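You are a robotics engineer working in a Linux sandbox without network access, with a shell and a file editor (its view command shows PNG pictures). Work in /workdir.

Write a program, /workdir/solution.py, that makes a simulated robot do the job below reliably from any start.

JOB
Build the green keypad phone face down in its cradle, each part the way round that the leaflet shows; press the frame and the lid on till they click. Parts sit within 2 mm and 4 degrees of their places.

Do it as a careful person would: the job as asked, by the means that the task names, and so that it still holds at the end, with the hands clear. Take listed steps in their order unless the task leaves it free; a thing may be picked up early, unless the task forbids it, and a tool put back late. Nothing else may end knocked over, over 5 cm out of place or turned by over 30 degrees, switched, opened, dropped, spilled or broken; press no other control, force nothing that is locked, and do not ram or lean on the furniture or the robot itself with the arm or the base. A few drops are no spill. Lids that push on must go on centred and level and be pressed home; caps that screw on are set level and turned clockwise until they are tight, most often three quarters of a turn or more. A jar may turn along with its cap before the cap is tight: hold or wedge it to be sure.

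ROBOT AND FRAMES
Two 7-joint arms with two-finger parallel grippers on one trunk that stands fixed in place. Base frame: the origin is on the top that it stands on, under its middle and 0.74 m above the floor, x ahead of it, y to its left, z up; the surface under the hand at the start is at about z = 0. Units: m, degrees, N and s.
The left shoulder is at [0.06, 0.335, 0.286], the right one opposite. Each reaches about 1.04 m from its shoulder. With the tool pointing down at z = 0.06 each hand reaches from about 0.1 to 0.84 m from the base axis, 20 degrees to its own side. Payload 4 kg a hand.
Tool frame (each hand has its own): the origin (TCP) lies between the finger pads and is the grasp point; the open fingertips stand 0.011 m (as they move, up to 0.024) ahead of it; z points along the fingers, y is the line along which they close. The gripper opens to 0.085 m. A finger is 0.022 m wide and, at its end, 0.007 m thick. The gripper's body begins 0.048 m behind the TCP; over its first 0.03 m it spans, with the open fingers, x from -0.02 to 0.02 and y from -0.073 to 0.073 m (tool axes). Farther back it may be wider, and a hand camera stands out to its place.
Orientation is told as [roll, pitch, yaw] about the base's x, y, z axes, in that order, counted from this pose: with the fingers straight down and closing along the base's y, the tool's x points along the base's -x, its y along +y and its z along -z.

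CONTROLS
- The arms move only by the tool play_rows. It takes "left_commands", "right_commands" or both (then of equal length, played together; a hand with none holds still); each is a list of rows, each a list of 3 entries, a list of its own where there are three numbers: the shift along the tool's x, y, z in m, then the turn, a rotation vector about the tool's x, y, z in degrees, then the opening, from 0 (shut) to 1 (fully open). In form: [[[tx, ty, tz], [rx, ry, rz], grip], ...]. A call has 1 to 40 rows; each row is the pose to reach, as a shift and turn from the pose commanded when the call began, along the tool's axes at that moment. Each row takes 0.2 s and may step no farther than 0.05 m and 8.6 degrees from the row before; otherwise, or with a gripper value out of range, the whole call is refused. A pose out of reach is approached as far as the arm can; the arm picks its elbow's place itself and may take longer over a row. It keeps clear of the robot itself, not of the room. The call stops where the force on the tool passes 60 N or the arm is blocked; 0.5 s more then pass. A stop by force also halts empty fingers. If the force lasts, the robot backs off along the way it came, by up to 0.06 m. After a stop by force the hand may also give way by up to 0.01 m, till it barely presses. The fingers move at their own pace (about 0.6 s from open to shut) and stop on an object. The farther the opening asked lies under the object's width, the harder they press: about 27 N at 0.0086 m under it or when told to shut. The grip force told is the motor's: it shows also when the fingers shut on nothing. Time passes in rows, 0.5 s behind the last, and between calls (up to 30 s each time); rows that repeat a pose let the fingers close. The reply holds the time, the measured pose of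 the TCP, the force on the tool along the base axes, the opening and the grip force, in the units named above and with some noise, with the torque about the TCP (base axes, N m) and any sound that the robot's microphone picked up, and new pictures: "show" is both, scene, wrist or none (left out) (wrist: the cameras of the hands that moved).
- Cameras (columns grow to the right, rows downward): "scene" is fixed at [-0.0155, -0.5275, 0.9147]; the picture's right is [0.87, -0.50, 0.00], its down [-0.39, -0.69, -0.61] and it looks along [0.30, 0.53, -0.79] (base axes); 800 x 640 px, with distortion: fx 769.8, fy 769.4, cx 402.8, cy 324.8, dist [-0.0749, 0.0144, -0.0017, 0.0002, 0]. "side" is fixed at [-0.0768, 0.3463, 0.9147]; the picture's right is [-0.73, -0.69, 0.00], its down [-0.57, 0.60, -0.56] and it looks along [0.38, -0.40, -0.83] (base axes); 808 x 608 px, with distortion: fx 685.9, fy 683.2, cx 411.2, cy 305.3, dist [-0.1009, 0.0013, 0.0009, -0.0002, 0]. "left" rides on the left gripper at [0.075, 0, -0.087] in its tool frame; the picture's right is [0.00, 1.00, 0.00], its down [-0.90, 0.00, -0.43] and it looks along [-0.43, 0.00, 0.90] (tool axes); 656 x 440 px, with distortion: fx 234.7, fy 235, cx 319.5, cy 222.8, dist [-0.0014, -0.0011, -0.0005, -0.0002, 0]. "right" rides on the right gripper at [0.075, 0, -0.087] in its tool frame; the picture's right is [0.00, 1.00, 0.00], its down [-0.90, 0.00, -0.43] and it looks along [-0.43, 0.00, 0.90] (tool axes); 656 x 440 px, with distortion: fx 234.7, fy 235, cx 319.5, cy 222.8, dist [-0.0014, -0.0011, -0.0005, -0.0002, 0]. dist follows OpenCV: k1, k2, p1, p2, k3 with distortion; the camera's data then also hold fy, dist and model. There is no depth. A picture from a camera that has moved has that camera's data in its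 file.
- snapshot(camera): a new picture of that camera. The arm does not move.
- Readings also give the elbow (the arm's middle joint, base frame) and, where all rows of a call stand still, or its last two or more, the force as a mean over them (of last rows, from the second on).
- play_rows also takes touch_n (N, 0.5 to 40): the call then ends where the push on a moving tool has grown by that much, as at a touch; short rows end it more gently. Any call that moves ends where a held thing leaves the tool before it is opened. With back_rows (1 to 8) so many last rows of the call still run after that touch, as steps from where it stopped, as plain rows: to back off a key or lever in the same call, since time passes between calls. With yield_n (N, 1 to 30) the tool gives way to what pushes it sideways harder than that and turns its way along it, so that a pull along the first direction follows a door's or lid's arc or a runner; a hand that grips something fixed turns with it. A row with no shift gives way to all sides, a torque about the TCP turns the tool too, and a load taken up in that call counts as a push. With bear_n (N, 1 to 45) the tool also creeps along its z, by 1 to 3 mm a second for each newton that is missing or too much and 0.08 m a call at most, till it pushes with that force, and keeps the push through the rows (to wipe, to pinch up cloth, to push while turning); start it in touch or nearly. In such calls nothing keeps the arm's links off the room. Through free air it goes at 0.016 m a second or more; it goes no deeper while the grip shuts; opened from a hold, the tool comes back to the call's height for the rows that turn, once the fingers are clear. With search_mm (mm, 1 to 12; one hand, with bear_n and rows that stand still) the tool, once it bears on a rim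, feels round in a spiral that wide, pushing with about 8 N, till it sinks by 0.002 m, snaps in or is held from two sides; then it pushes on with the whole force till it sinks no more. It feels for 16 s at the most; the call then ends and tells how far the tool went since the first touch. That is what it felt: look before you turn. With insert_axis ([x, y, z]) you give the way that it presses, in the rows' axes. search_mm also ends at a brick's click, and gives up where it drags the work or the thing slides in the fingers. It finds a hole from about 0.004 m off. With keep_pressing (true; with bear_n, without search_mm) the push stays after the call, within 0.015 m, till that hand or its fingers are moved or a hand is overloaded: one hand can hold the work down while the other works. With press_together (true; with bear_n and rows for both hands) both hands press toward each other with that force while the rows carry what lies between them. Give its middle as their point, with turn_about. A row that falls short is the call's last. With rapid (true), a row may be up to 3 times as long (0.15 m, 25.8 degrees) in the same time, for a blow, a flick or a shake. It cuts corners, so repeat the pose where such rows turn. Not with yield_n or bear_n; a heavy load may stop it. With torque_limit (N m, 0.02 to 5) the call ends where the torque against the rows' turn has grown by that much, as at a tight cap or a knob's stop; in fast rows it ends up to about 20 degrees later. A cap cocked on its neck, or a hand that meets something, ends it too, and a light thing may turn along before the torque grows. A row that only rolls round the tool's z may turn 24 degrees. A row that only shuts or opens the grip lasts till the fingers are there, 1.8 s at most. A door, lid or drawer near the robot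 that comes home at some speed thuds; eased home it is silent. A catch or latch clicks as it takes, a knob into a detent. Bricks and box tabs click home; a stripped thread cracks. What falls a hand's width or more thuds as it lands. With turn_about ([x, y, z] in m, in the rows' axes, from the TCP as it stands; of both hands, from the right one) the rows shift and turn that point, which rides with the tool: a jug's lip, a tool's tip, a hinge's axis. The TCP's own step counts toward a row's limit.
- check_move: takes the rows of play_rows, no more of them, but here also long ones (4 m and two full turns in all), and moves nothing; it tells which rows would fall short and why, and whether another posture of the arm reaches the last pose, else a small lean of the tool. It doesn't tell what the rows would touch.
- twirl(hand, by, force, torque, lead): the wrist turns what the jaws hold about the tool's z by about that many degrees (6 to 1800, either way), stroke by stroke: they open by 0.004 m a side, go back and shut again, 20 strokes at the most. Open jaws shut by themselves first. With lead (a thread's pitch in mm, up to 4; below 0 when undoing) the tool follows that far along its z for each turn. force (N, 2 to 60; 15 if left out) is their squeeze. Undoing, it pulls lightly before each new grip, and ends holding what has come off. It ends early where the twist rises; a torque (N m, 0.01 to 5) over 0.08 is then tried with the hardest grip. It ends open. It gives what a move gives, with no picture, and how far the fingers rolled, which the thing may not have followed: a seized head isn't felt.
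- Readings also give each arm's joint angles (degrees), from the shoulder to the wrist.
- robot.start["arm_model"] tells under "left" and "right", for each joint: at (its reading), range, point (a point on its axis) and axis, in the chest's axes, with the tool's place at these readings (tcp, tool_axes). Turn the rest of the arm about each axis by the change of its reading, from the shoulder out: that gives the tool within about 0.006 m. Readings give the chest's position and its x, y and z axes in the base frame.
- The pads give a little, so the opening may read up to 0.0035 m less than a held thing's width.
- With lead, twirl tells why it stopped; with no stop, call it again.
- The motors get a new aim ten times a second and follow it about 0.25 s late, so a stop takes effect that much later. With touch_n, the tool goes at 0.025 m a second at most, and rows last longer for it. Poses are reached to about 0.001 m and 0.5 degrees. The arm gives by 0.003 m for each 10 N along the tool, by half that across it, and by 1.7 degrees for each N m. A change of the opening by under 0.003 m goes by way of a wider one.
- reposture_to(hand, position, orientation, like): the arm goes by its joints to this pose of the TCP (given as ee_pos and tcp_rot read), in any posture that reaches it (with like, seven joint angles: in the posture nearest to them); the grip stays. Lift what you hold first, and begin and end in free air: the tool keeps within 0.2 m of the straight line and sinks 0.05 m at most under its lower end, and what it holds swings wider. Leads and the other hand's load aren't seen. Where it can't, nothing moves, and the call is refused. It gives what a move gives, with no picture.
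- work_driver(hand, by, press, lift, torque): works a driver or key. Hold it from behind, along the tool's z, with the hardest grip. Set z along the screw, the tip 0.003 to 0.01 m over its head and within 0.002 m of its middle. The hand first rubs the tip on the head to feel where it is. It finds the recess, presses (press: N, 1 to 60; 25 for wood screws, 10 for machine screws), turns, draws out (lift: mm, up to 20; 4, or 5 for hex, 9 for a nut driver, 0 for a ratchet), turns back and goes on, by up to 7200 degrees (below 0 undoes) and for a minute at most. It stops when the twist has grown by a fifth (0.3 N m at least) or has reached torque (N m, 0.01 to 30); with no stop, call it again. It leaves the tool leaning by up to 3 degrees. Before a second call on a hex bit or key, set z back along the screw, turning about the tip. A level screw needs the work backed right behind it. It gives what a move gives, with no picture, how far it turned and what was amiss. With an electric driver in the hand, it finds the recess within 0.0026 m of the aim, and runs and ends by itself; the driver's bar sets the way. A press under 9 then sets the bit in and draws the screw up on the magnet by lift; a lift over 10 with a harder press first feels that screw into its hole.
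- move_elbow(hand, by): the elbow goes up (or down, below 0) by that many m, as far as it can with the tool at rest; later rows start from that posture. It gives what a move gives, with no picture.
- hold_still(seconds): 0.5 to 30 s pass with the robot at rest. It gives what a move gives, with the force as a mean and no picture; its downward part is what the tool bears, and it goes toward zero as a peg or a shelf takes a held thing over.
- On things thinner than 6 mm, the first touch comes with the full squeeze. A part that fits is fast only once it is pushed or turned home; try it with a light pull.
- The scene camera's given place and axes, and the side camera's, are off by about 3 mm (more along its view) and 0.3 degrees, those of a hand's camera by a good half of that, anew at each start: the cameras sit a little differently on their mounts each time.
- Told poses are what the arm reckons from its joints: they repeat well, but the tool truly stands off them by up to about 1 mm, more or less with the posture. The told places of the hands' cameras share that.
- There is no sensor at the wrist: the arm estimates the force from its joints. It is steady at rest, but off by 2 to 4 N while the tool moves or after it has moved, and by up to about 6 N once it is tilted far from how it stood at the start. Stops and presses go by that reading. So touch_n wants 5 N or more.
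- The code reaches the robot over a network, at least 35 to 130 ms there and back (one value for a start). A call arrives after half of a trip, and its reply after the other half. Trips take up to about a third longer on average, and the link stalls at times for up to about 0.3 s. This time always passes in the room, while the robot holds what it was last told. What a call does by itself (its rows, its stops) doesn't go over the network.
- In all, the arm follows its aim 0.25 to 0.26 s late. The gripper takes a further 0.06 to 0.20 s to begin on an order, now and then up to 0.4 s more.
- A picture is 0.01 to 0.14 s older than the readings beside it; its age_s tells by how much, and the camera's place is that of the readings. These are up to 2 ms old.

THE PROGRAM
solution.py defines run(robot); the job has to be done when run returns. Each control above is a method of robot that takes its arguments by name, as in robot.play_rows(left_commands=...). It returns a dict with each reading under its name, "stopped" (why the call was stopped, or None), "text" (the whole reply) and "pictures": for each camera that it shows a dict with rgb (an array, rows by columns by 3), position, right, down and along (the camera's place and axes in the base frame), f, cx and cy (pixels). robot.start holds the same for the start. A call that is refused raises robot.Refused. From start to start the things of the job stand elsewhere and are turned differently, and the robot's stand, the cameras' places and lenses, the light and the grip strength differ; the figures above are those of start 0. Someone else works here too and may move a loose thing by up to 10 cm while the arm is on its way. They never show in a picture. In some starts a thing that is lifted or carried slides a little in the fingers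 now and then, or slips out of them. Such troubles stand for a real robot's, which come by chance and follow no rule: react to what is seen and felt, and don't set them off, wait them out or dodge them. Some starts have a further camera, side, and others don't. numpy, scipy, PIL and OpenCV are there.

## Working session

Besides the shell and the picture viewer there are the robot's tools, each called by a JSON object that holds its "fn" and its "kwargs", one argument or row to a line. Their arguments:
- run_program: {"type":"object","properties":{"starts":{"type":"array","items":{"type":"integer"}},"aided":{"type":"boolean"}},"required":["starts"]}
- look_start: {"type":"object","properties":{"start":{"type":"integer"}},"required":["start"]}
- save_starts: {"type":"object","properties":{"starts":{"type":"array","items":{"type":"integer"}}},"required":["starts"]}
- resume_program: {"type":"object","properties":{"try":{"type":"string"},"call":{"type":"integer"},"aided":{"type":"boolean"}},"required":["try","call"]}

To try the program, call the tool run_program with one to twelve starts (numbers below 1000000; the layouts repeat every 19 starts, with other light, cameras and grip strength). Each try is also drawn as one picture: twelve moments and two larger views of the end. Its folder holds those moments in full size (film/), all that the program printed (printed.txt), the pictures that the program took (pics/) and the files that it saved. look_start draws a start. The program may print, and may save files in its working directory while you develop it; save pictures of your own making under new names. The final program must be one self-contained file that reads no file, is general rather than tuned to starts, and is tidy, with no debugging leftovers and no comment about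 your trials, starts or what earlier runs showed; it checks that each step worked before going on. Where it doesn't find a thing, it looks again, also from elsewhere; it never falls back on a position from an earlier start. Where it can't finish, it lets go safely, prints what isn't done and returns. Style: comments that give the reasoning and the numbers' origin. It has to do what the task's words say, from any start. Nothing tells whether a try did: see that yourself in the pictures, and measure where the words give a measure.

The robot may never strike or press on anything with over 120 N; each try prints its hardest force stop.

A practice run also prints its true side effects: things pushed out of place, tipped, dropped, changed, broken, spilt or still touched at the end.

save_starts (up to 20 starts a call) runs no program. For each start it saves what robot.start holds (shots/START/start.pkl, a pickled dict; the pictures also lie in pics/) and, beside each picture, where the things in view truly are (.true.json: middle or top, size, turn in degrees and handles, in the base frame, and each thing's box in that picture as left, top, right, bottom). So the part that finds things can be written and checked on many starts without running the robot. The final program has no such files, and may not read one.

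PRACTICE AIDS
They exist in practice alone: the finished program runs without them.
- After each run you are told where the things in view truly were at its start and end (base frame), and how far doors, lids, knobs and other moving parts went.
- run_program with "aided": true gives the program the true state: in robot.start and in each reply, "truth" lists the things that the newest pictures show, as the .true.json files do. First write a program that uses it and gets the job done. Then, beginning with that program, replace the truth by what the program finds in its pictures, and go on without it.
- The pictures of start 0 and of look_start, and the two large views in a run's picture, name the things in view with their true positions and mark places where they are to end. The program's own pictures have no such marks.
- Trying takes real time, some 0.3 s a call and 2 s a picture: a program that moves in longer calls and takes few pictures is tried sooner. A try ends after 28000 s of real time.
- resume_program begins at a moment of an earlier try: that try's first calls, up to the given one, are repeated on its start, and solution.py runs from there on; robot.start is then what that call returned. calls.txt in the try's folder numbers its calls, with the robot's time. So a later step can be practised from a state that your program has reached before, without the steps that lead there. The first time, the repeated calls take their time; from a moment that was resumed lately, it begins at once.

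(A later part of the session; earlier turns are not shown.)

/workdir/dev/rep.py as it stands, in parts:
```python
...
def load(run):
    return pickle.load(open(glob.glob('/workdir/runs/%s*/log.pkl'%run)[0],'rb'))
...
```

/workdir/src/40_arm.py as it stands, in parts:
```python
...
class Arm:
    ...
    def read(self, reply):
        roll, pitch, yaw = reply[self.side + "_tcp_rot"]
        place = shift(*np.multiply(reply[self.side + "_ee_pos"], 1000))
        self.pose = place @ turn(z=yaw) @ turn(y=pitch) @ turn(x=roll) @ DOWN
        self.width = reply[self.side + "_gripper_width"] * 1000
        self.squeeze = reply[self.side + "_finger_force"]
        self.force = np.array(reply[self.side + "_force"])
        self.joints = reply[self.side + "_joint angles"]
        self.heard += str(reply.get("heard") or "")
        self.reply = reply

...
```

```bash
cd /workdir; cat src/50_task.py
```

```text
# ------------------------------------------------------------------ the leaflet's steps

# A handle is a place midway between two opposite walls, at the height for the fingertips, with its y across them.
# depth: how much of the walls' height the pads then cover; cost: how much worse it is than the part's best handle.
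Handle = collections.namedtuple("Handle", "place width depth cost")
# base: what the part sits in; seat: where, in the base's frame; rim: how far the guides round the seat stand over it;
# symmetry: the turn after which it looks and fits the same (0: round); pad: a flat spot (u, z) to press on.
Step = collections.namedtuple("Step", "part base seat rim handles symmetry pad")
# turned: by how much the part's frame is turned within its symmetry; hold: the tool in that frame;
# opening: of the fingers on their way down.
Grip = collections.namedtuple("Grip", "arm turned handle hold opening")


def walls(width, tips, top, spots, turned=0, middle=0.0):
    """Handles at these spots along two walls, which face across the part or, turned by 90 degrees, along it."""
    return [Handle(shift(middle, 0, tips) @ turn(z=turned) @ shift(spot), width, top - tips, abs(spot) / 2 + turned / 6)
            for spot in spots]


def sides(part, tips, top=None):
    """Handles on a part's own walls. All but the first are for a part that has fallen beside or onto something."""
    spots = (0, 7, -7) if part.small else (0, 12, -12) if part.length < 60 else (0, 16, -16, 32, -32, 48, -48)
    handles = walls(part.width, tips, top or part.body.top, spots)
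    if part.length < 60:
        handles += walls(part.length, tips, part.body.top, spots, 90)
    return handles


SHELL_WALL = 4.5   # its height; only the posts at the corners stand higher
# The logic board is only 1.7 mm thick, so it is taken by the metal can on its back.
BY_THE_CAN = walls(25.8, 2.2, 5, [0], 0, 10.15) + walls(23.9, 2.2, 5, [0], 90, 10.15)

# Each seat is the middle of the play (about 0.5 mm each way) that the part has in its guides.
STEPS = [
    Step(SHELL, CRADLE, shift(), 4.0, sides(SHELL, 1.0, SHELL_WALL), 360, (22, 1.5)),
    Step(EARPIECE, SHELL, shift(55, 0, 1.5) @ turn(z=90), 3.0, sides(EARPIECE, 0.3), 180, (0, 3)),
    Step(DISPLAY, SHELL, shift(21.5, 0, 1.5), 3.0, sides(DISPLAY, 0.3), 360, (0, 3)),
    Step(KEYPAD, SHELL, shift(-29.9, 0, 1.5), 3.0, sides(KEYPAD, 0.3), 360, (0, 3)),
    Step(LOGIC_BOARD, SHELL, shift(-0.2, 0, 4.5), 4.0, BY_THE_CAN, 360, (10, 5)),
    Step(FRAME, SHELL, shift(0, 0, 4.5), 4.0, sides(FRAME, 2.0), 360, (-12, 7)),
    Step(MOTOR, FRAME, shift(26.1, -15, 7), 2.0, sides(MOTOR, 2.4), 180, (0, 6)),
    Step(CAMERA, FRAME, shift(49.8, 0, 7), 2.0, sides(CAMERA, 2.4), 90, (0, 6)),
    Step(LOUDSPEAKER, FRAME, shift(26, 8, 7), 2.0, sides(LOUDSPEAKER, 2.4), 0, (0, 6)),
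    Step(BATTERY, FRAME, shift(-22.2, 0, 7), 3.0, sides(BATTERY, 2.0), 360, (0, 6)),
    Step(LID, FRAME, shift(0, 0, 7), 7.0, sides(LID, 3.0), 360, (0, 9))]
CLICKING = (FRAME, LID)

BOARD_LEVEL, CRADLE_LEVEL, STAND_LEVEL = 8.0, 12.0, 15.0   # of their tops, over the mat
LEVELS = (0.0, BOARD_LEVEL, STAND_LEVEL, 22.0)             # where a part may come to lie; the last is the phone
LOOK_HEIGHT = 35.0    # over a grip, for the close pictures
FAIR_MISFIT, FAIR_SUPPORT = 0.4, 0.55   # a part in plain view has a misfit under 0.25 and a support over 0.65
FIRM = 12.0           # N of squeeze
# The farthest that the hand can lean each way, 25 mm clear of the mat. Together they make a quarter turn.
TURNING_LEANS = (52, -38)


def level(pose, z=None):
    """The pose laid flat, at its own height or another."""
    return shift(pose[0, 3], pose[1, 3], pose[2, 3] if z is None else z) @ turn(z=heading(pose))


def tilt(pose):
    return np.degrees(np.arccos(min(abs(pose[2, 2]), 1.0)))


def apart(a, b):
    """The distance between two poses in the table plane."""
    return norm(a[:2, 3] - b[:2, 3])


def holding(handle, lean, flip):
    """The tool in a part's frame, leaning about the line along which it closes, its camera to one end or the other."""
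    tool = turn(y=lean) @ turn(z=flip) @ DOWN
    # A leaning pad touches the part in a triangle at its lower corner; the triangle's middle goes to the handle.
    lower, reach = -np.sign(round(tool[2, 0], 6)), tip_reach(handle.width)
    inset = min(handle.depth / (3 * abs(np.tan(np.radians(lean))) + 1e-6), 4)   # the smallest walls end 5 mm off
    contact, corner = apply(tool, [(lower * (PAD_HALF_WIDTH - inset), 0, reach),
                                   (lower * PAD_HALF_WIDTH, 0, reach)])
    return handle.place @ shift(-contact[0], 0, -corner[2]) @ tool


def levelled(handle, pose, share):
    """The handle of a sloping part, rolled toward the level about its lower wall by this share of the slope."""
    slope = np.degrees(np.arcsin((pose @ handle.place)[2, 1]))
    lower = shift(y=-np.sign(slope) * handle.width / 2)
    return handle._replace(place=handle.place @ lower @ turn(x=-slope * share) @ np.linalg.inv(lower),
                           cost=handle.cost + abs(slope) * (0.5 + share))


def handles_at(step, pose):
    """The handles of a part at this pose. On a slope the fingers may need to stand more upright than the part."""
    return [levelled(handle, pose, share) for handle in step.handles
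            for share in ((0, 0.5, 1) if tilt(pose) > 5 else (0,))]


def lifted(grip, pose, height):
    """The tool at this height over its grip on a part at this pose."""
    return shift(*(pose @ grip.handle.place)[:3, 2] * height) @ pose @ grip.hold


def finger_points(opening):
    """Points on the fingers' ends and outsides in the tool's frame, with 1 mm to spare."""
    half, tip = opening / 2, tip_reach(opening)
    return np.array([(x, side * (half + out), tip - up) for x in (-12, -6, 0, 6, 12) for side in (1, -1)
                     for out, up in ((0, 0), (8, 0), (11, 8), (17, 18), (25, 30))])


def angles_for(step, span=360):
    span = min(span, step.symmetry)
    return np.arange(-span / 2, span / 2 + 0.1, 7.5 if step.part.small else 4)


def spread(step, u, v, z, lean, yaw):
    """A spread for fit. A small part's lean does not show in a picture, nor a round one's yaw."""
    lean = min(lean, 0.3) if step.part.small else lean
    return u, v, z, lean, lean, yaw if step.symmetry else 0.01


def covers(face, pose, points, margin=0):
    """Which points lie over or under the rectangle round a face of a thing at this pose."""
    local = apply(np.linalg.inv(pose), points)[..., :2]
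    return ((face.outline.min(axis=0) - margin < local) & (local < face.outline.max(axis=0) + margin)).all(axis=-1)


def fingertips_on(point, angle):
    """The upright tool, with this heading, whose shut fingertips end at the point."""
    return shift(*point) @ turn(z=angle) @ DOWN @ shift(z=-tip_reach(0))


# ------------------------------------------------------------------ the job

class Record:
    """What has happened so far with the part whose turn it is, so that no mistake is made twice."""

    def __init__(self, pose):
        self.last_seen = self.lost_at = pose     # where it last lay, and where the hand was when trouble came
        self.grip = None                         # the one last planned
        self.mistaken = []                       # spots where a close look did not show it
        self.failed = []                         # places of handles that did not hold
        self.unreached = []                      # grips that the arm could not get to
        self.misses = 0                          # how often the fingers closed past it
        self.drags = []                          # directions in which it has been dragged


class Job:
    def __init__(self, robot):
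        self.room = Room()
        self.arms = {side: Arm(robot, side, self.room) for side in OUTWARD}
        self.arm = self.arms["right"]            # the one at work; the other is parked
        self.views = []                          # of the whole table, from the last survey
        self.cradle = None                       # as last seen
        self.furniture = []                      # the boards and stands with their poses
        self.built = {CRADLE: np.eye(4)}         # what is in place, in the cradle's frame
        self.lying = {}                          # the loose parts, as last seen
        self.clearing = None                     # an arm and a spot where it can turn a part over
        self.record = Record(np.eye(4))

    def use(self, arm):
        for other in self.arms.values():
            if other is not arm:
                other.park()
        self.arm = arm

    def seat(self, step):
        return self.cradle @ self.built[step.base] @ step.seat

    def things(self, but):
        """All known things with their poses, but for this one."""
        poses = {**self.lying, **{thing: self.cradle @ pose for thing, pose in self.built.items()}}
        return [(thing, pose) for thing, pose in poses.items() if thing is not but] + self.furniture

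    def on_phone(self, pose):
        return covers(SHELL.body, self.cradle, pose[:3, 3])

    def note(self, *args):
        pass

    # ---- finding

    def survey(self, offset=0.0):
        """Pictures of the whole table, 130 mm apart so that each spot is clear of the fingers in one of them.
        Each hand is rolled toward the trunk to take in the space beside it."""
        self.views = []
        for arm in sorted(self.arms.values(), key=lambda arm: arm is not self.arm):
            self.use(arm)
            outward, snapshots = OUTWARD[arm.side], []
            arm.opening = FULL_OPENING
            for y in {"left": (360, 230, 100), "right": (-480, -350, -220, -90)}[arm.side]:
                arm.travel(shift(340, y - offset * outward, 125) @ turn(y=10) @ turn(z=90 * outward) @ DOWN, height=100)
                snapshots.append(arm.snapshot())
            if arm.gain is None:
                arm.calibrate(snapshots)
            self.views += [View(*snapshot, arm.mount, arm.gain) for snapshot in snapshots]

    def sight_parts(self, steps):
        """Find the parts of these steps in the survey, face up on their stands, the frame and the lid near the mat."""
        taken = [(SHELL.body, self.cradle)]
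        # Large parts first: they are the surer finds, and their details must not pass for small parts.
        for step in sorted(steps, key=lambda step: (step.part is LID, -step.part.length)):
            finds = self.search_table(step, [3.0 if step.part in CLICKING else STAND_LEVEL], taken)
            misfit, pose = min(finds, key=lambda find: find[0])
            self.note("survey", step.part, [], pose, misfit, 0)
            if misfit < FAIR_MISFIT:
                self.lying[step.part] = pose
                taken.append((step.part.body, pose))

    def take_stock(self):
        """Find the cradle, the leaflet and the parts as they are laid out."""
        for offset in (0.0, 65.0, 30.0):
            try:
                self.survey(offset)
            except Trouble as trouble:
                self.recover(trouble)
                continue
            misfit, self.cradle = search(CRADLE, self.views, shift(300, 0, CRADLE_LEVEL), 240,
                                         np.arange(-180, 180, 4), 3.0)
            if misfit < FAIR_MISFIT:
                break
        else:
            raise Trouble("the cradle is not to be seen")
        self.room.leaflet_foot = find_leaflet(self.views, self.cradle)[1:]
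        self.sight_parts(STEPS)
        boards = find_patches(self.views, "board", level(self.cradle, BOARD_LEVEL), 560, 2.0)
        self.furniture = [(block("board", short, long, BOARD_LEVEL, "board"), level(pose, 0))
                          for pose, short, long in boards if 150 < short < long < 280]
        # A stand is two thirds as large as its part, and ends 13 mm short of a long one's ends.
        self.furniture += [(block("stand", max(part.length * 2 / 3, part.length - 26), part.width * 2 / 3,
                                  STAND_LEVEL - BOARD_LEVEL, "slate"), level(pose, BOARD_LEVEL))
                           for part, pose in self.lying.items() if part not in CLICKING]

    def allowing(self, taken=(), margin=0):
        """A test for where a part can be: before the leaflet, short of the neighbouring workplaces, not within the
        faces that are taken and not where it was looked for in vain."""
        def allowed(points):
            x, y = points[..., 0], points[..., 1]
            a, b = self.room.leaflet_foot
            free = (0 < x) & (x < a + b * y) & (-600 < y - self.cradle[1, 3]) & (y - self.cradle[1, 3] < 420)
            for face, pose in taken:
                free &= ~covers(face, pose, points, margin)
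            for pose in self.record.mistaken:
                free &= np.hypot(x - pose[0, 3], y - pose[1, 3]) > 12
            return free
        return allowed

    def lookalikes(self, step, tumbled=False):
        """The faces in sight, with their poses, whose paint is like the one by which a small part is known."""
        order = list(self.built)
        covered = order[1:order.index(step.base)]
        paint = "gold" if step.part is EARPIECE and not tumbled else step.part.body.paint
        return [(face, pose) for thing, pose in self.things(step.part) if step.part.small and thing not in covered
                for face in thing.faces if face.paint and alike(face.paint, paint)]

    def search_table(self, step, levels, taken):
        """The best misfit and pose of a part, face up, in each picture of the survey and at each level. A large
        part may lie across two pictures."""
        part = step.part
        areas = [([view], view.camera[1, 3], 260) for view in self.views] + [(self.views, -60, 480)] * (not part.small)
        return [search(part, views, shift(270, y, z), reach, angles_for(step), 1.25 if part.small else 2.5,
                       self.allowing(taken)) for views, y, reach in areas for z in levels]

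    def seek(self, step):
        """The likeliest place in the survey for a part that has got lost, or None. It may lie on anything, a small
        one on any of its faces, and most likely near the way that it was carried."""
        part, start, end = step.part, self.record.last_seen, self.record.lost_at

        def doubt(misfit, pose, lookalikes):   # what is seen at a slant may be 8 mm from where it seems to be
            detour = apart(start, pose) + apart(pose, end) - apart(start, end)
            return misfit + min(detour / 3000, 0.2) + 0.15 * (not self.allowing(lookalikes, 8)(pose[:3, 3]))

        lookalikes = self.lookalikes(step)
        finds = [(doubt(misfit, pose, lookalikes), pose) for misfit, pose in self.search_table(step, LEVELS, lookalikes)
                 if misfit < FAIR_MISFIT + 0.1]
        if part.small:
            lookalikes = self.lookalikes(step, tumbled=True)
            finds += [(doubt(0.15, pose, lookalikes), pose) for view in self.views
                      for pose, _, _ in find_tumbled(part, view, shift(270, view.camera[1, 3], 10), 260, 0.8, 6)
< truncated lines 279-571 >
...h ways."""
        self.survey()
        points = grid(level(self.cradle, 0), 75, 4.0)
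        bare = (paint_maps(self.views, points, ["mat"])["mat"] < 0.45) & self.allowing()(points)
        space = cv2.distanceTransform(np.pad(bare, 1).astype(np.uint8), cv2.DIST_L2, 5)[1:-1:5, 1:-1:5] * 4
        holds = [holding(walls(15, 0.3, 6, [0])[0], lean, 0) for lean in (0, *TURNING_LEANS)]
        options = []
        # The leaning fingers need 36 mm of bare mat all round.
        for point in points[::5, ::5][space >= min(36, 0.8 * space.max())]:
            for arm, angle in itertools.product(self.arms.values(), range(0, 360, 45)):
                spot = shift(*point) @ turn(z=angle)
                margin = min(self.room.margin(arm.side, shift(z=40) @ spot @ hold) for hold in holds)
                options.append((min(margin, 35) - apart(spot, self.cradle) / 10, arm, spot))
        return max(options, key=lambda option: option[0])[1:]

    def outline(self, step, guess):
        """A tumbled part near the guess as a plain block with its pose, or None. It is looked at from straight above,
        where its place does not depend on its height."""
        part, allowed = step.part, self.allowing(self.lookalikes(step, tumbled=True))
        for _ in range(2):
            poses = [shift(*guess[:2, 3], guess[2, 3] + 45) @ turn(z=heading(self.arm.aim) + angle) @ DOWN
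                     @ shift(-TOLD_MOUNT[0, 3]) for angle in (0, 45, -45, 90, -90, 135, -135, 180)]
            arms = [arm for arm in self.arms.values() if self.room.margin(arm.side, arm.freest(poses)) > 0]
            if not arms:
                return None
            self.use(self.arm if self.arm in arms else arms[0])
            self.arm.travel(self.arm.freest(poses))
            view = self.arm.look()
            patches = [patch for patch in find_tumbled(part, view, level(guess) @ shift(z=part.height), 40, 0.4, 3.5)
                       if allowed(patch[0][:3, 3])]
            if not patches:
                return None
            pose, short, long = min(patches, key=lambda patch: apart(patch[0], guess))
            pose = level(pose, self.ground(part, pose[None, :3, 3])[0])
            moved, guess = norm((pose - guess)[:3, 3]), pose
            self.note("outline", part, [view], pose, long, short)
            if moved < 5:
                break
        # Of the part's three sizes, the one that is not seen is its height now.
        _, _, height = min(itertools.permutations((part.length, part.width, part.height)),
                           key=lambda sizes: abs(sizes[0] - short) + abs(sizes[1] - long))
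        return block(part.name, short, long, height, part.body.paint), pose

    def right(self, step, guess):
        """Bring a small part that lies on its back or side a quarter turn on, or first to a spot with room for that.
        Returns where it is then, or None if it isn't near the guess.

        All turns go the same way about the part's long level axis, so its face is up after three at the most."""
        found = self.outline(step, guess)
        if found is None or self.failures_at(*found) > 3:
            return None
        body, pose = found
        print(f"The {step.part.name} does not lie face up.")
        if self.clearing is None:
            self.clearing = self.find_clearing()
        arm, clearing = self.clearing
        # Of the headings that its outline allows, the one nearest to the clearing's is taken.
        period = (step.symmetry or 1) if body.width - body.length < 2 else 180
        pose = shift(*pose[:3, 3]) @ turn(z=heading(clearing) + wrap(heading(pose) - heading(clearing), period))
        # The pad's corner goes 2 mm past the part's middle, which shortens its fall when it is let go.
        handle = walls(body.width, 0.3, 13, [0])[0]
        first, second = (holding(handle, lean, 0) for lean in TURNING_LEANS)
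        if apart(pose, clearing) > 20 or self.room.margin(arm.side, level(pose, 20) @ first) < 0:
            tumbled = step._replace(part=body, handles=sides(body, 0.3), symmetry=180, pad=(0, body.height))
            stuck = self.cramp(tumbled, pose) > 2.5 or self.failures_at(body, pose) > 1
            moved = self.drag(tumbled, pose) if stuck and body.height < 8 else None   # a taller one would topple
            grip = self.plan(tumbled, pose, clearing)
            if moved is not None or grip is None:
                return moved
            arm, handle, first, second = grip.arm, grip.handle, grip.hold, grip.hold
            pose = pose @ turn(z=grip.turned)
        self.lying[step.part] = pose
        self.record.failed.append(pose @ handle.place)
        self.use(arm)
        arm.opening = handle.width + 8
        arm.travel(shift(z=25) @ pose @ first)
        arm.feel(level(pose, -5) @ first, 1.5)   # the fingertips stay on the ground, or they ride up a thin part
        while arm.squeeze < 8 and arm.opening > 0:
            arm.set_opening(max(0.0, arm.opening - 3.5))
        self.note("grabbed", step.part, [], pose, arm.width, arm.squeeze)
        if not arm.holds():
            raise Trouble(f"the fingers missed the tumbled {step.part.name}")
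        arm.rise(max(10, CARRY_HEIGHT - tips_height(arm.pose, arm.width)), 5)
        del self.lying[step.part]
        self.record.failed.pop()
        over = shift(z=CARRY_HEIGHT) @ clearing
        arm.travel(over @ first)
        arm.move(over @ second)
        arm.move(shift(z=15) @ clearing @ second, 10)
        arm.feel(shift(z=-5) @ clearing @ second)
        arm.rise(0.7)
        arm.set_opening(arm.width + 4)
        arm.rise(CARRY_HEIGHT)
        self.note("turned", step.part, [], clearing, first is not second, 0)
        return clearing

    # ---- placing

    def place(self, step, held):
        part, arm = step.part, self.arm
        width = arm.width
        arm.travel(shift(z=step.rim + 10) @ self.seat(step) @ np.linalg.inv(held), load=apply(held, part.rim))
        self.lying[part] = self.seat(step)   # the first place to look if it slips out from now on
        for again in (True, False):
            if not arm.holds():
                raise Trouble(f"the {part.name} has left the fingers")
            view = arm.look()
            held = self.see_held(step, view, held)
            self.sight_base(step, [view], [view.tool @ held])
            goal = self.seat(step) @ np.linalg.inv(held)
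            if again:
                arm.move(shift(z=step.rim + 3) @ goal)
        # Thin parts sink below the shell's wall. Fingers that open on that wall would drag the shell out of the
        # cradle, so they stay 0.8 mm over it and the part falls the last 3 mm into its guides.
        fall = (self.cradle[2, 3] + SHELL_WALL + 0.8 - tips_height(goal, width)) * (step.base is SHELL)
        arm.settle(shift(z=fall if fall > 0 else step.rim + 0.8) @ goal)
        self.note("over", part, [], arm.pose @ held, 0, 0)
        if fall <= 0:
            arm.feel(shift(z=-5) @ goal)   # the arm gives 0.3 mm a newton, so a touch is felt 2 mm past the contact
        self.note("down", part, [], arm.pose @ held, arm.pose[2, 3] - goal[2, 3], fall)
        arm.set_opening(width + 2.5)
        arm.rise(part.height + 3, 3)

    def inspect(self, step):
        """How the part lies relative to its seat, from a slanting view and one from nearly above."""
        part, arm = step.part, self.arm
        arm.opening = FULL_OPENING
        slanting = shift(z=max(0.0, self.seat(step)[2, 3] + part.height + 28 - arm.aim[2, 3])) @ arm.aim
        above = arm.freest([shift(*apply(turn(z=heading(slanting)), aside)) @ slanting
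                            for aside in ((55, 0, 0), (0, 50, 0), (0, -50, 0))])
        views = []
        for stop in (slanting, above):
            arm.move(stop)
            views.append(arm.look())
        self.sight_base(step, views, [self.seat(step)] * 2)
        seat = self.seat(step)
        pose, support = fit(part.edges, views, seat, spread(step, 3, 3, 2, 2, 5))
        if support < 0.75:
            misfit, start = search(part, views, shift(z=step.rim) @ seat, 12, angles_for(step, 30), 0.7)
            pose, support = max((pose, support), fit(part.edges, views, start, spread(step, 3, 3, 2, 4, 5)),
                                key=lambda found: found[1])
        self.note("seated", part, views, pose, 0, support)
        if support < FAIR_SUPPORT:
            raise Trouble(f"the {part.name} is not to be seen at its place")
        return between(seat, pose)

    def touch_top(self, step, offset):
        """Put the shut fingertips on a part that lies at this offset from its seat; returns how far its top stands
        over where it belongs."""
        arm, (u, z) = self.arm, step.pad
        seat = self.seat(step)
        top, home = apply(seat @ offset, (u, 0, z)), apply(seat, (u, 0, z))
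        tool = arm.freest([fingertips_on(top, heading(arm.aim) + angle) for angle in (0, 90, -90, 180)])
        arm.opening = 0.0
        arm.travel(shift(z=max(10.0, arm.aim[2, 3] - tool[2, 3])) @ tool, height=0)
        arm.move(shift(z=5) @ tool, 10)
        if not arm.feel(shift(z=-7) @ tool):
            raise Trouble(f"the fingertips did not meet the {step.part.name}")
        height = tips_height(arm.pose, 0) - home[2]
        self.note("touch", step.part, [], arm.pose, height, offset[2, 3])
        return height

    def nudge(self, step, offset):
        """With the fingertips on a part that rests on its guides, slide it to its seat and once round that. As it
        drops in, the push fades."""
        arm, seat = self.arm, level(self.seat(step))
        start = shift(z=-1.3) @ arm.pose   # 1.3 mm past the touch press with about 4 N
        home = seat @ np.linalg.inv(level(offset, 0)) @ between(seat, start)
        circle = [shift(1.2 * np.cos(angle), 1.2 * np.sin(angle)) @ home for angle in np.radians(range(0, 361, 45))]
        arm.send([start] + straight(start, home, 1.5, 2.0) + circle + [home])
        self.note("slid", step.part, [], arm.pose, arm.force[2], arm.pose[2, 3] - start[2, 3])
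        arm.aim = arm.pose.copy()

    def clicked(self):
        return any("snap" in arm.heard for arm in self.arms.values())

    def press(self, step):
        """With the fingertips on the part, press till it has clicked; the touch that set it down may have done it."""
        for force in (15, 30, 44):
            self.arm.send([self.arm.aim] * 8, bear_n=force)
            self.note("press", step.part, [], self.arm.pose, force, self.clicked())
            if self.clicked():
                return

    def make_sure(self, step):
        """See and feel that the part that was set down is home, and help it there if it is only just off.

        Off its seat a part rides 2 mm or more up on a guide. The limits below lie between that and the errors of
        picture and touch, which are up to 0.8 mm, 1 degree of lean and 3 degrees of yaw for the small parts."""
        part, home = step.part, False
        for tries_left in (3, 2, 1, 0):
            offset = self.inspect(step)
            off, yaw = norm(offset[:2, 3]), abs(heading(offset))
            flat = part.small or offset[2, 3] < 1 and tilt(offset) < 1.5
            if home and (self.clicked() or off < 1.5 and yaw < 3.5 and flat or off < 2 and not tries_left):
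                self.built[part] = self.built[step.base] @ step.seat @ level(offset, 0)
                self.lying.pop(part, None)
                return
            if not self.clicked() and (off > 5 or yaw > 10 or not tries_left):
                break
            height = self.touch_top(step, offset)
            if part in CLICKING:
                if not self.clicked() and (off > 1.5 or yaw > 1.5 or tries_left < 3):
                    self.nudge(step, offset)
                else:
                    self.press(step)
                if not self.clicked() and tries_left < 3:
                    self.press(step)
                home = self.clicked()
            else:
                home = height < 0.8
                if not (home and off < 1.5 and yaw < 3.5 and flat):
                    self.nudge(step, offset)
            self.arm.rise(10, 4)
        self.lying[part] = self.seat(step) @ offset
        raise Trouble(f"the {part.name} did not go home")

    def let_go(self, reset=False):
        """Set down what the hand may hold, right where it is, and lift the hand clear. To reset the arm is to park
        it, which gets it out of an awkward posture."""
        arm = self.arm
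        try:
            arm.aim = arm.pose.copy()
            if arm.holds():
                arm.feel(shift(z=-tips_height(arm.pose, arm.width) - 3) @ arm.aim, 4.5)
                arm.rise(1.0)
            arm.set_opening(min(arm.width + 6, FULL_OPENING))
            arm.rise(max(0.0, CARRY_HEIGHT - tips_height(arm.pose, arm.width)))
            if reset:
                arm.park()
        except Trouble as trouble:
            print(f"While letting go, {trouble}.")

    def recover(self, trouble):
        print(f"Trying again: {trouble}.")
        self.record.lost_at = self.arm.pose
        if isinstance(trouble, OutOfReach) and self.record.grip:
            self.record.unreached.append(self.record.grip)
        self.let_go(reset=isinstance(trouble, OutOfReach))

    def install(self, step):
        self.record = Record(self.lying.get(step.part, self.cradle))
        for arm in self.arms.values():
            arm.heard = ""
        checked = False   # whether the part has been looked over in the phone since it was last held
        for _ in range(10):
            try:
                if not (step.part in CLICKING and self.clicked()):   # else a lift would take the phone along
                    grip, pose = self.approach(step)
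                    seat = self.seat(step)
                    # A part that slipped out over its seat may have fallen right in.
                    if checked or apart(pose, seat) > 3 or abs(wrap(heading(pose) - heading(seat), step.symmetry or 1)) > 8:
                        checked = False
                        self.place(step, self.pick(step, grip, pose))
                checked = True
                return self.make_sure(step)
            except Trouble as trouble:
                self.note("trouble", step.part, [], self.arm.pose, 0, 0)
                self.recover(trouble)
        raise Trouble(f"the {step.part.name} could not be put in")

    def assemble(self):
        self.take_stock()
        for step in STEPS:
            self.install(step)
        self.arm.rise(80, 30)


def run(robot):
    job = Job(robot)
    try:
        job.assemble()
        print("The phone is built; the frame and the lid have clicked.")
    except Trouble as trouble:
        job.let_go()
        print(f"Not done: {trouble}. Not in place:", ", ".join(step.part.name for step in STEPS
                                                               if step.part not in job.built))
```

```bash
cd /workdir/dev; cat rep.py; cat > v1.py <<'E'
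from rep import *
for run in sys.argv[1:]:
    L,V=load(run)
    print('==',run)
    k=0
    for e in L:
        if e['kind']=='veto':
            k+=1
            if k<=4:
                sd=list(e['kw'])[0]
                print(e['n'],sd,len(e['kw'][sd]),e['text'][:700].replace('\n',' | '))
        elif e['kind']=='call' and e['n']<30:
            r=e['reply']
            print(e['n'],e['f'],[ (np.round(np.array(r[s+'_ee_pos'])*1000).astype(int).tolist(),np.round(r[s+'_joint angles']).astype(int).tolist()) for s in('left','right')])
    print('vetoes',k)
E
python v1.py 034_start221 034_start310 034_start316
```

```text
from lib import *
np.set_printoptions(formatter={'float':lambda x:'%.1f'%x})
BY={m.name:n for n,m in MODELS.items()}
def load(run):
    return pickle.load(open(glob.glob('/workdir/runs/%s*/log.pkl'%run)[0],'rb'))
def tp(t): return shift(*np.array(t['centre'][:2])*1000,t['foot_top_z'][0]*1000)@turn(z=t['yaw']+(0 if t['name']=='earpiece' else 90))
def view(V,i):
    p=V[i][0]
    if 'png' in p: p=dict(p,rgb=cv2.imdecode(np.frombuffer(p['png'],np.uint8),1))
    return View(p,*V[i][1:5])
if __name__=='__main__':
  for run in sys.argv[1].split(','):
    L,V=load(run); print('==',run)
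    for e in L:
        if e['kind']=='note' and (len(sys.argv)<3 or any(a in e['part'] or a==e['tag'] for a in sys.argv[2:])):
            n=BY.get(e['part']); t=e['truth'].get(n); s=''
            if t: T=tp(t); st=next(x for x in STEPS if x.part.name==e['part']); sy=st.symmetry or 1; T=T@turn(z=sy*round(wrap(heading(e['pose'])-heading(T))/sy)); s='%s z %d-%d t%s'%(d6(T,e['pose']),round(t['foot_top_z'][0]*1000),round(t['foot_top_z'][1]*1000),t.get('tilt'))
            else: s=np.r_[e['pose'][:3,3],rotvec(e['pose'])]
            if e['tag']=='held': s+=' in tool %s'%between(e['tool'],e['pose'])[:3,3]
            if e['tag'] in('over','down','seated'):
                st=next(x for x in STEPS if x.part.name==e['part']); s+=' seat %s'%d6(e['cradle']@e['built'][st.base.name]@st.seat,e['pose'])
            print(e['n'],e['side'][0],'%-7s'%e['tag'],e['part'][-6:],'%.2f %.2f'%(e['a'],e['b']),s)
        elif e['kind']=='call' and len(sys.argv)<3 and (e['reply']['stopped'] and 'touch_n' not in e['kw'] or 'heard' in e['reply']): print(e['n'],'   stop:',str(e['reply']['stopped'])[:80],e['reply'].get('heard'))
== 034_start221
1 left_commands 30 left hand would fall short: row 16, 17, 18, 19, 22, 23, 24, 25, 26, 27, 28, 29, 30 (row 16: joint 6, 7 at its end (1 is at the shoulder); short by 0.002 m and 51.0 degrees; another posture of the arm reaches the last pose)
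2 left_commands 30 left hand would fall short: row 16, 17, 18, 19, 22, 23, 24, 25, 26, 27, 28, 29, 30 (row 16: joint 6, 7 at its end (1 is at the shoulder); short by 0.002 m and 51.0 degrees; another posture of the arm reaches the last pose)
3 left_commands 30 left hand would fall short: row 16, 17, 18, 19, 22, 23, 24, 25, 26, 27, 28, 29, 30 (row 16: joint 6, 7 at its end (1 is at the shoulder); short by 0.002 m and 51.0 degrees; another posture of the arm reaches the last pose)
4 left_commands 30 left hand would fall short: row 16, 17, 18, 19, 22, 23, 24, 25, 26, 27, 28, 29, 30 (row 16: joint 6, 7 at its end (1 is at the shoulder); short by 0.002 m and 51.0 degrees; another posture of the arm reaches the last pose)
7 play_rows [([543, -6, 338], [32, 42, -8, 40, 5, 98, 143]), ([400, -510, 299], [1, 12, 37, 96, -8, 74, -143])]
8 play_rows [([543, -6, 338], [32, 42, -8, 40, 5, 98, 143]), ([400, -510, 299], [1, 12, 37, 96, -8, 74, -143])]
10 play_rows [([543, -6, 338], [32, 42, -8, 40, 5, 98, 143]), ([149, -720, 200], [-85, 20, -10, 104, 4, 56, -3])]
11 move_elbow [([543, -6, 338], [32, 42, -8, 40, 5, 98, 143]), ([150, -720, 200], [-85, 20, -10, 104, 4, 56, -4])]
18 play_rows [([543, -6, 338], [32, 42, -8, 40, 5, 98, 143]), ([150, -720, 200], [-85, 20, -10, 104, 4, 56, -4])]
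19 play_rows [([543, -6, 338], [32, 42, -8, 40, 5, 98, 143]), ([150, -720, 200], [-85, 20, -10, 104, 4, 56, -4])]
21 play_rows [([543, -6, 338], [32, 42, -8, 40, 5, 98, 143]), ([151, -720, 200], [-84, 20, -10, 104, 4, 57, -4])]
22 move_elbow [([543, -6, 338], [32, 42, -8, 40, 5, 98, 143]), ([150, -720, 200], [-84, 20, -10, 104, 4, 57, -4])]
29 play_rows [([543, -6, 338], [32, 42, -8, 40, 5, 98, 143]), ([150, -720, 200], [-84, 20, -10, 104, 4, 57, -4])]
vetoes 18
== 034_start310
1 left_commands 33 left hand would fall short: row 24, 25, 26, 27, 28, 29, 30, 31, 32, 33 (row 24: joint 6, 7 at its end (1 is at the shoulder); short by 0.008 m and 161.0 degrees; another posture of the arm reaches the last pose)
2 left_commands 34 left hand would fall short: row 25, 26, 27, 28, 29, 30, 31, 32, 33, 34 (row 25: joint 6, 7 at its end (1 is at the shoulder); short by 0.008 m and 161.0 degrees; another posture of the arm reaches the last pose)
3 left_commands 32 left hand would fall short: row 18, 19, 20, 21, 22, 24, 25, 26, 27, 28, 29, 30, 31, 32 (row 18: joint 1, 7 at its end (1 is at the shoulder); short by 0.003 m and 73.0 degrees; another posture of the arm reaches the last pose)
4 left_commands 32 left hand would fall short: row 18, 19, 20, 21, 22, 24, 25, 26, 27, 28, 29, 30, 31, 32 (row 18: joint 1, 7 at its end (1 is at the shoulder); short by 0.003 m and 73.0 degrees; another posture of the arm reaches the last pose)
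13 play_rows [([415, 351, 336], [116, -40, 74, 96, 38, 95, 138]), ([446, -115, 312], [7, 22, -32, 82, 12, 79, 140])]
14 play_rows [([415, 351, 336], [116, -40, 74, 96, 38, 95, 138]), ([446, -115, 312], [7, 22, -32, 82, 12, 79, 140])]
vetoes 72
== 034_start316
1 left_commands 33 left hand would fall short: row 24, 25, 26, 27, 28, 29, 30, 31, 32, 33 (row 24: joint 6, 7 at its end (1 is at the shoulder); short by 0.013 m and 151.0 degrees; another posture of the arm reaches the last pose)
2 left_commands 34 left hand would fall short: row 25, 26, 27, 28, 29, 30, 31, 32, 33, 34 (row 25: joint 6, 7 at its end (1 is at the shoulder); short by 0.013 m and 151.0 degrees; another posture of the arm reaches the last pose)
3 left_commands 28 left hand would fall short: row 14, 15, 16, 17, 20, 21, 22, 23, 24, 25, 26, 27, 28 (row 14: joint 6, 7 at its end (1 is at the shoulder); short by 0.001 m and 50.0 degrees; another posture of the arm reaches the last pose)
4 left_commands 29 left hand would fall short: row 15, 16, 17, 18, 21, 22, 23, 24, 25, 26, 27, 28, 29 (row 15: joint 6, 7 at its end (1 is at the shoulder); short by 0.001 m and 50.0 degrees; another posture of the arm reaches the last pose)
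13 play_rows [([375, -37, 261], [37, 27, -19, 81, 9, 73, 123]), ([433, -615, 322], [-21, 23, 26, 77, -10, 83, -134])]
14 play_rows [([375, -37, 261], [37, 27, -19, 81, 9, 73, 123]), ([433, -615, 322], [-21, 23, 26, 77, -10, 83, -134])]
16 play_rows [([375, -37, 261], [37, 27, -19, 81, 9, 73, 123]), ([150, -719, 200], [-67, 19, 13, 105, -5, 57, 6])]
17 move_elbow [([375, -37, 261], [37, 27, -19, 81, 9, 73, 123]), ([150, -719, 200], [-67, 19, 13, 105, -5, 57, 6])]
vetoes 36
```

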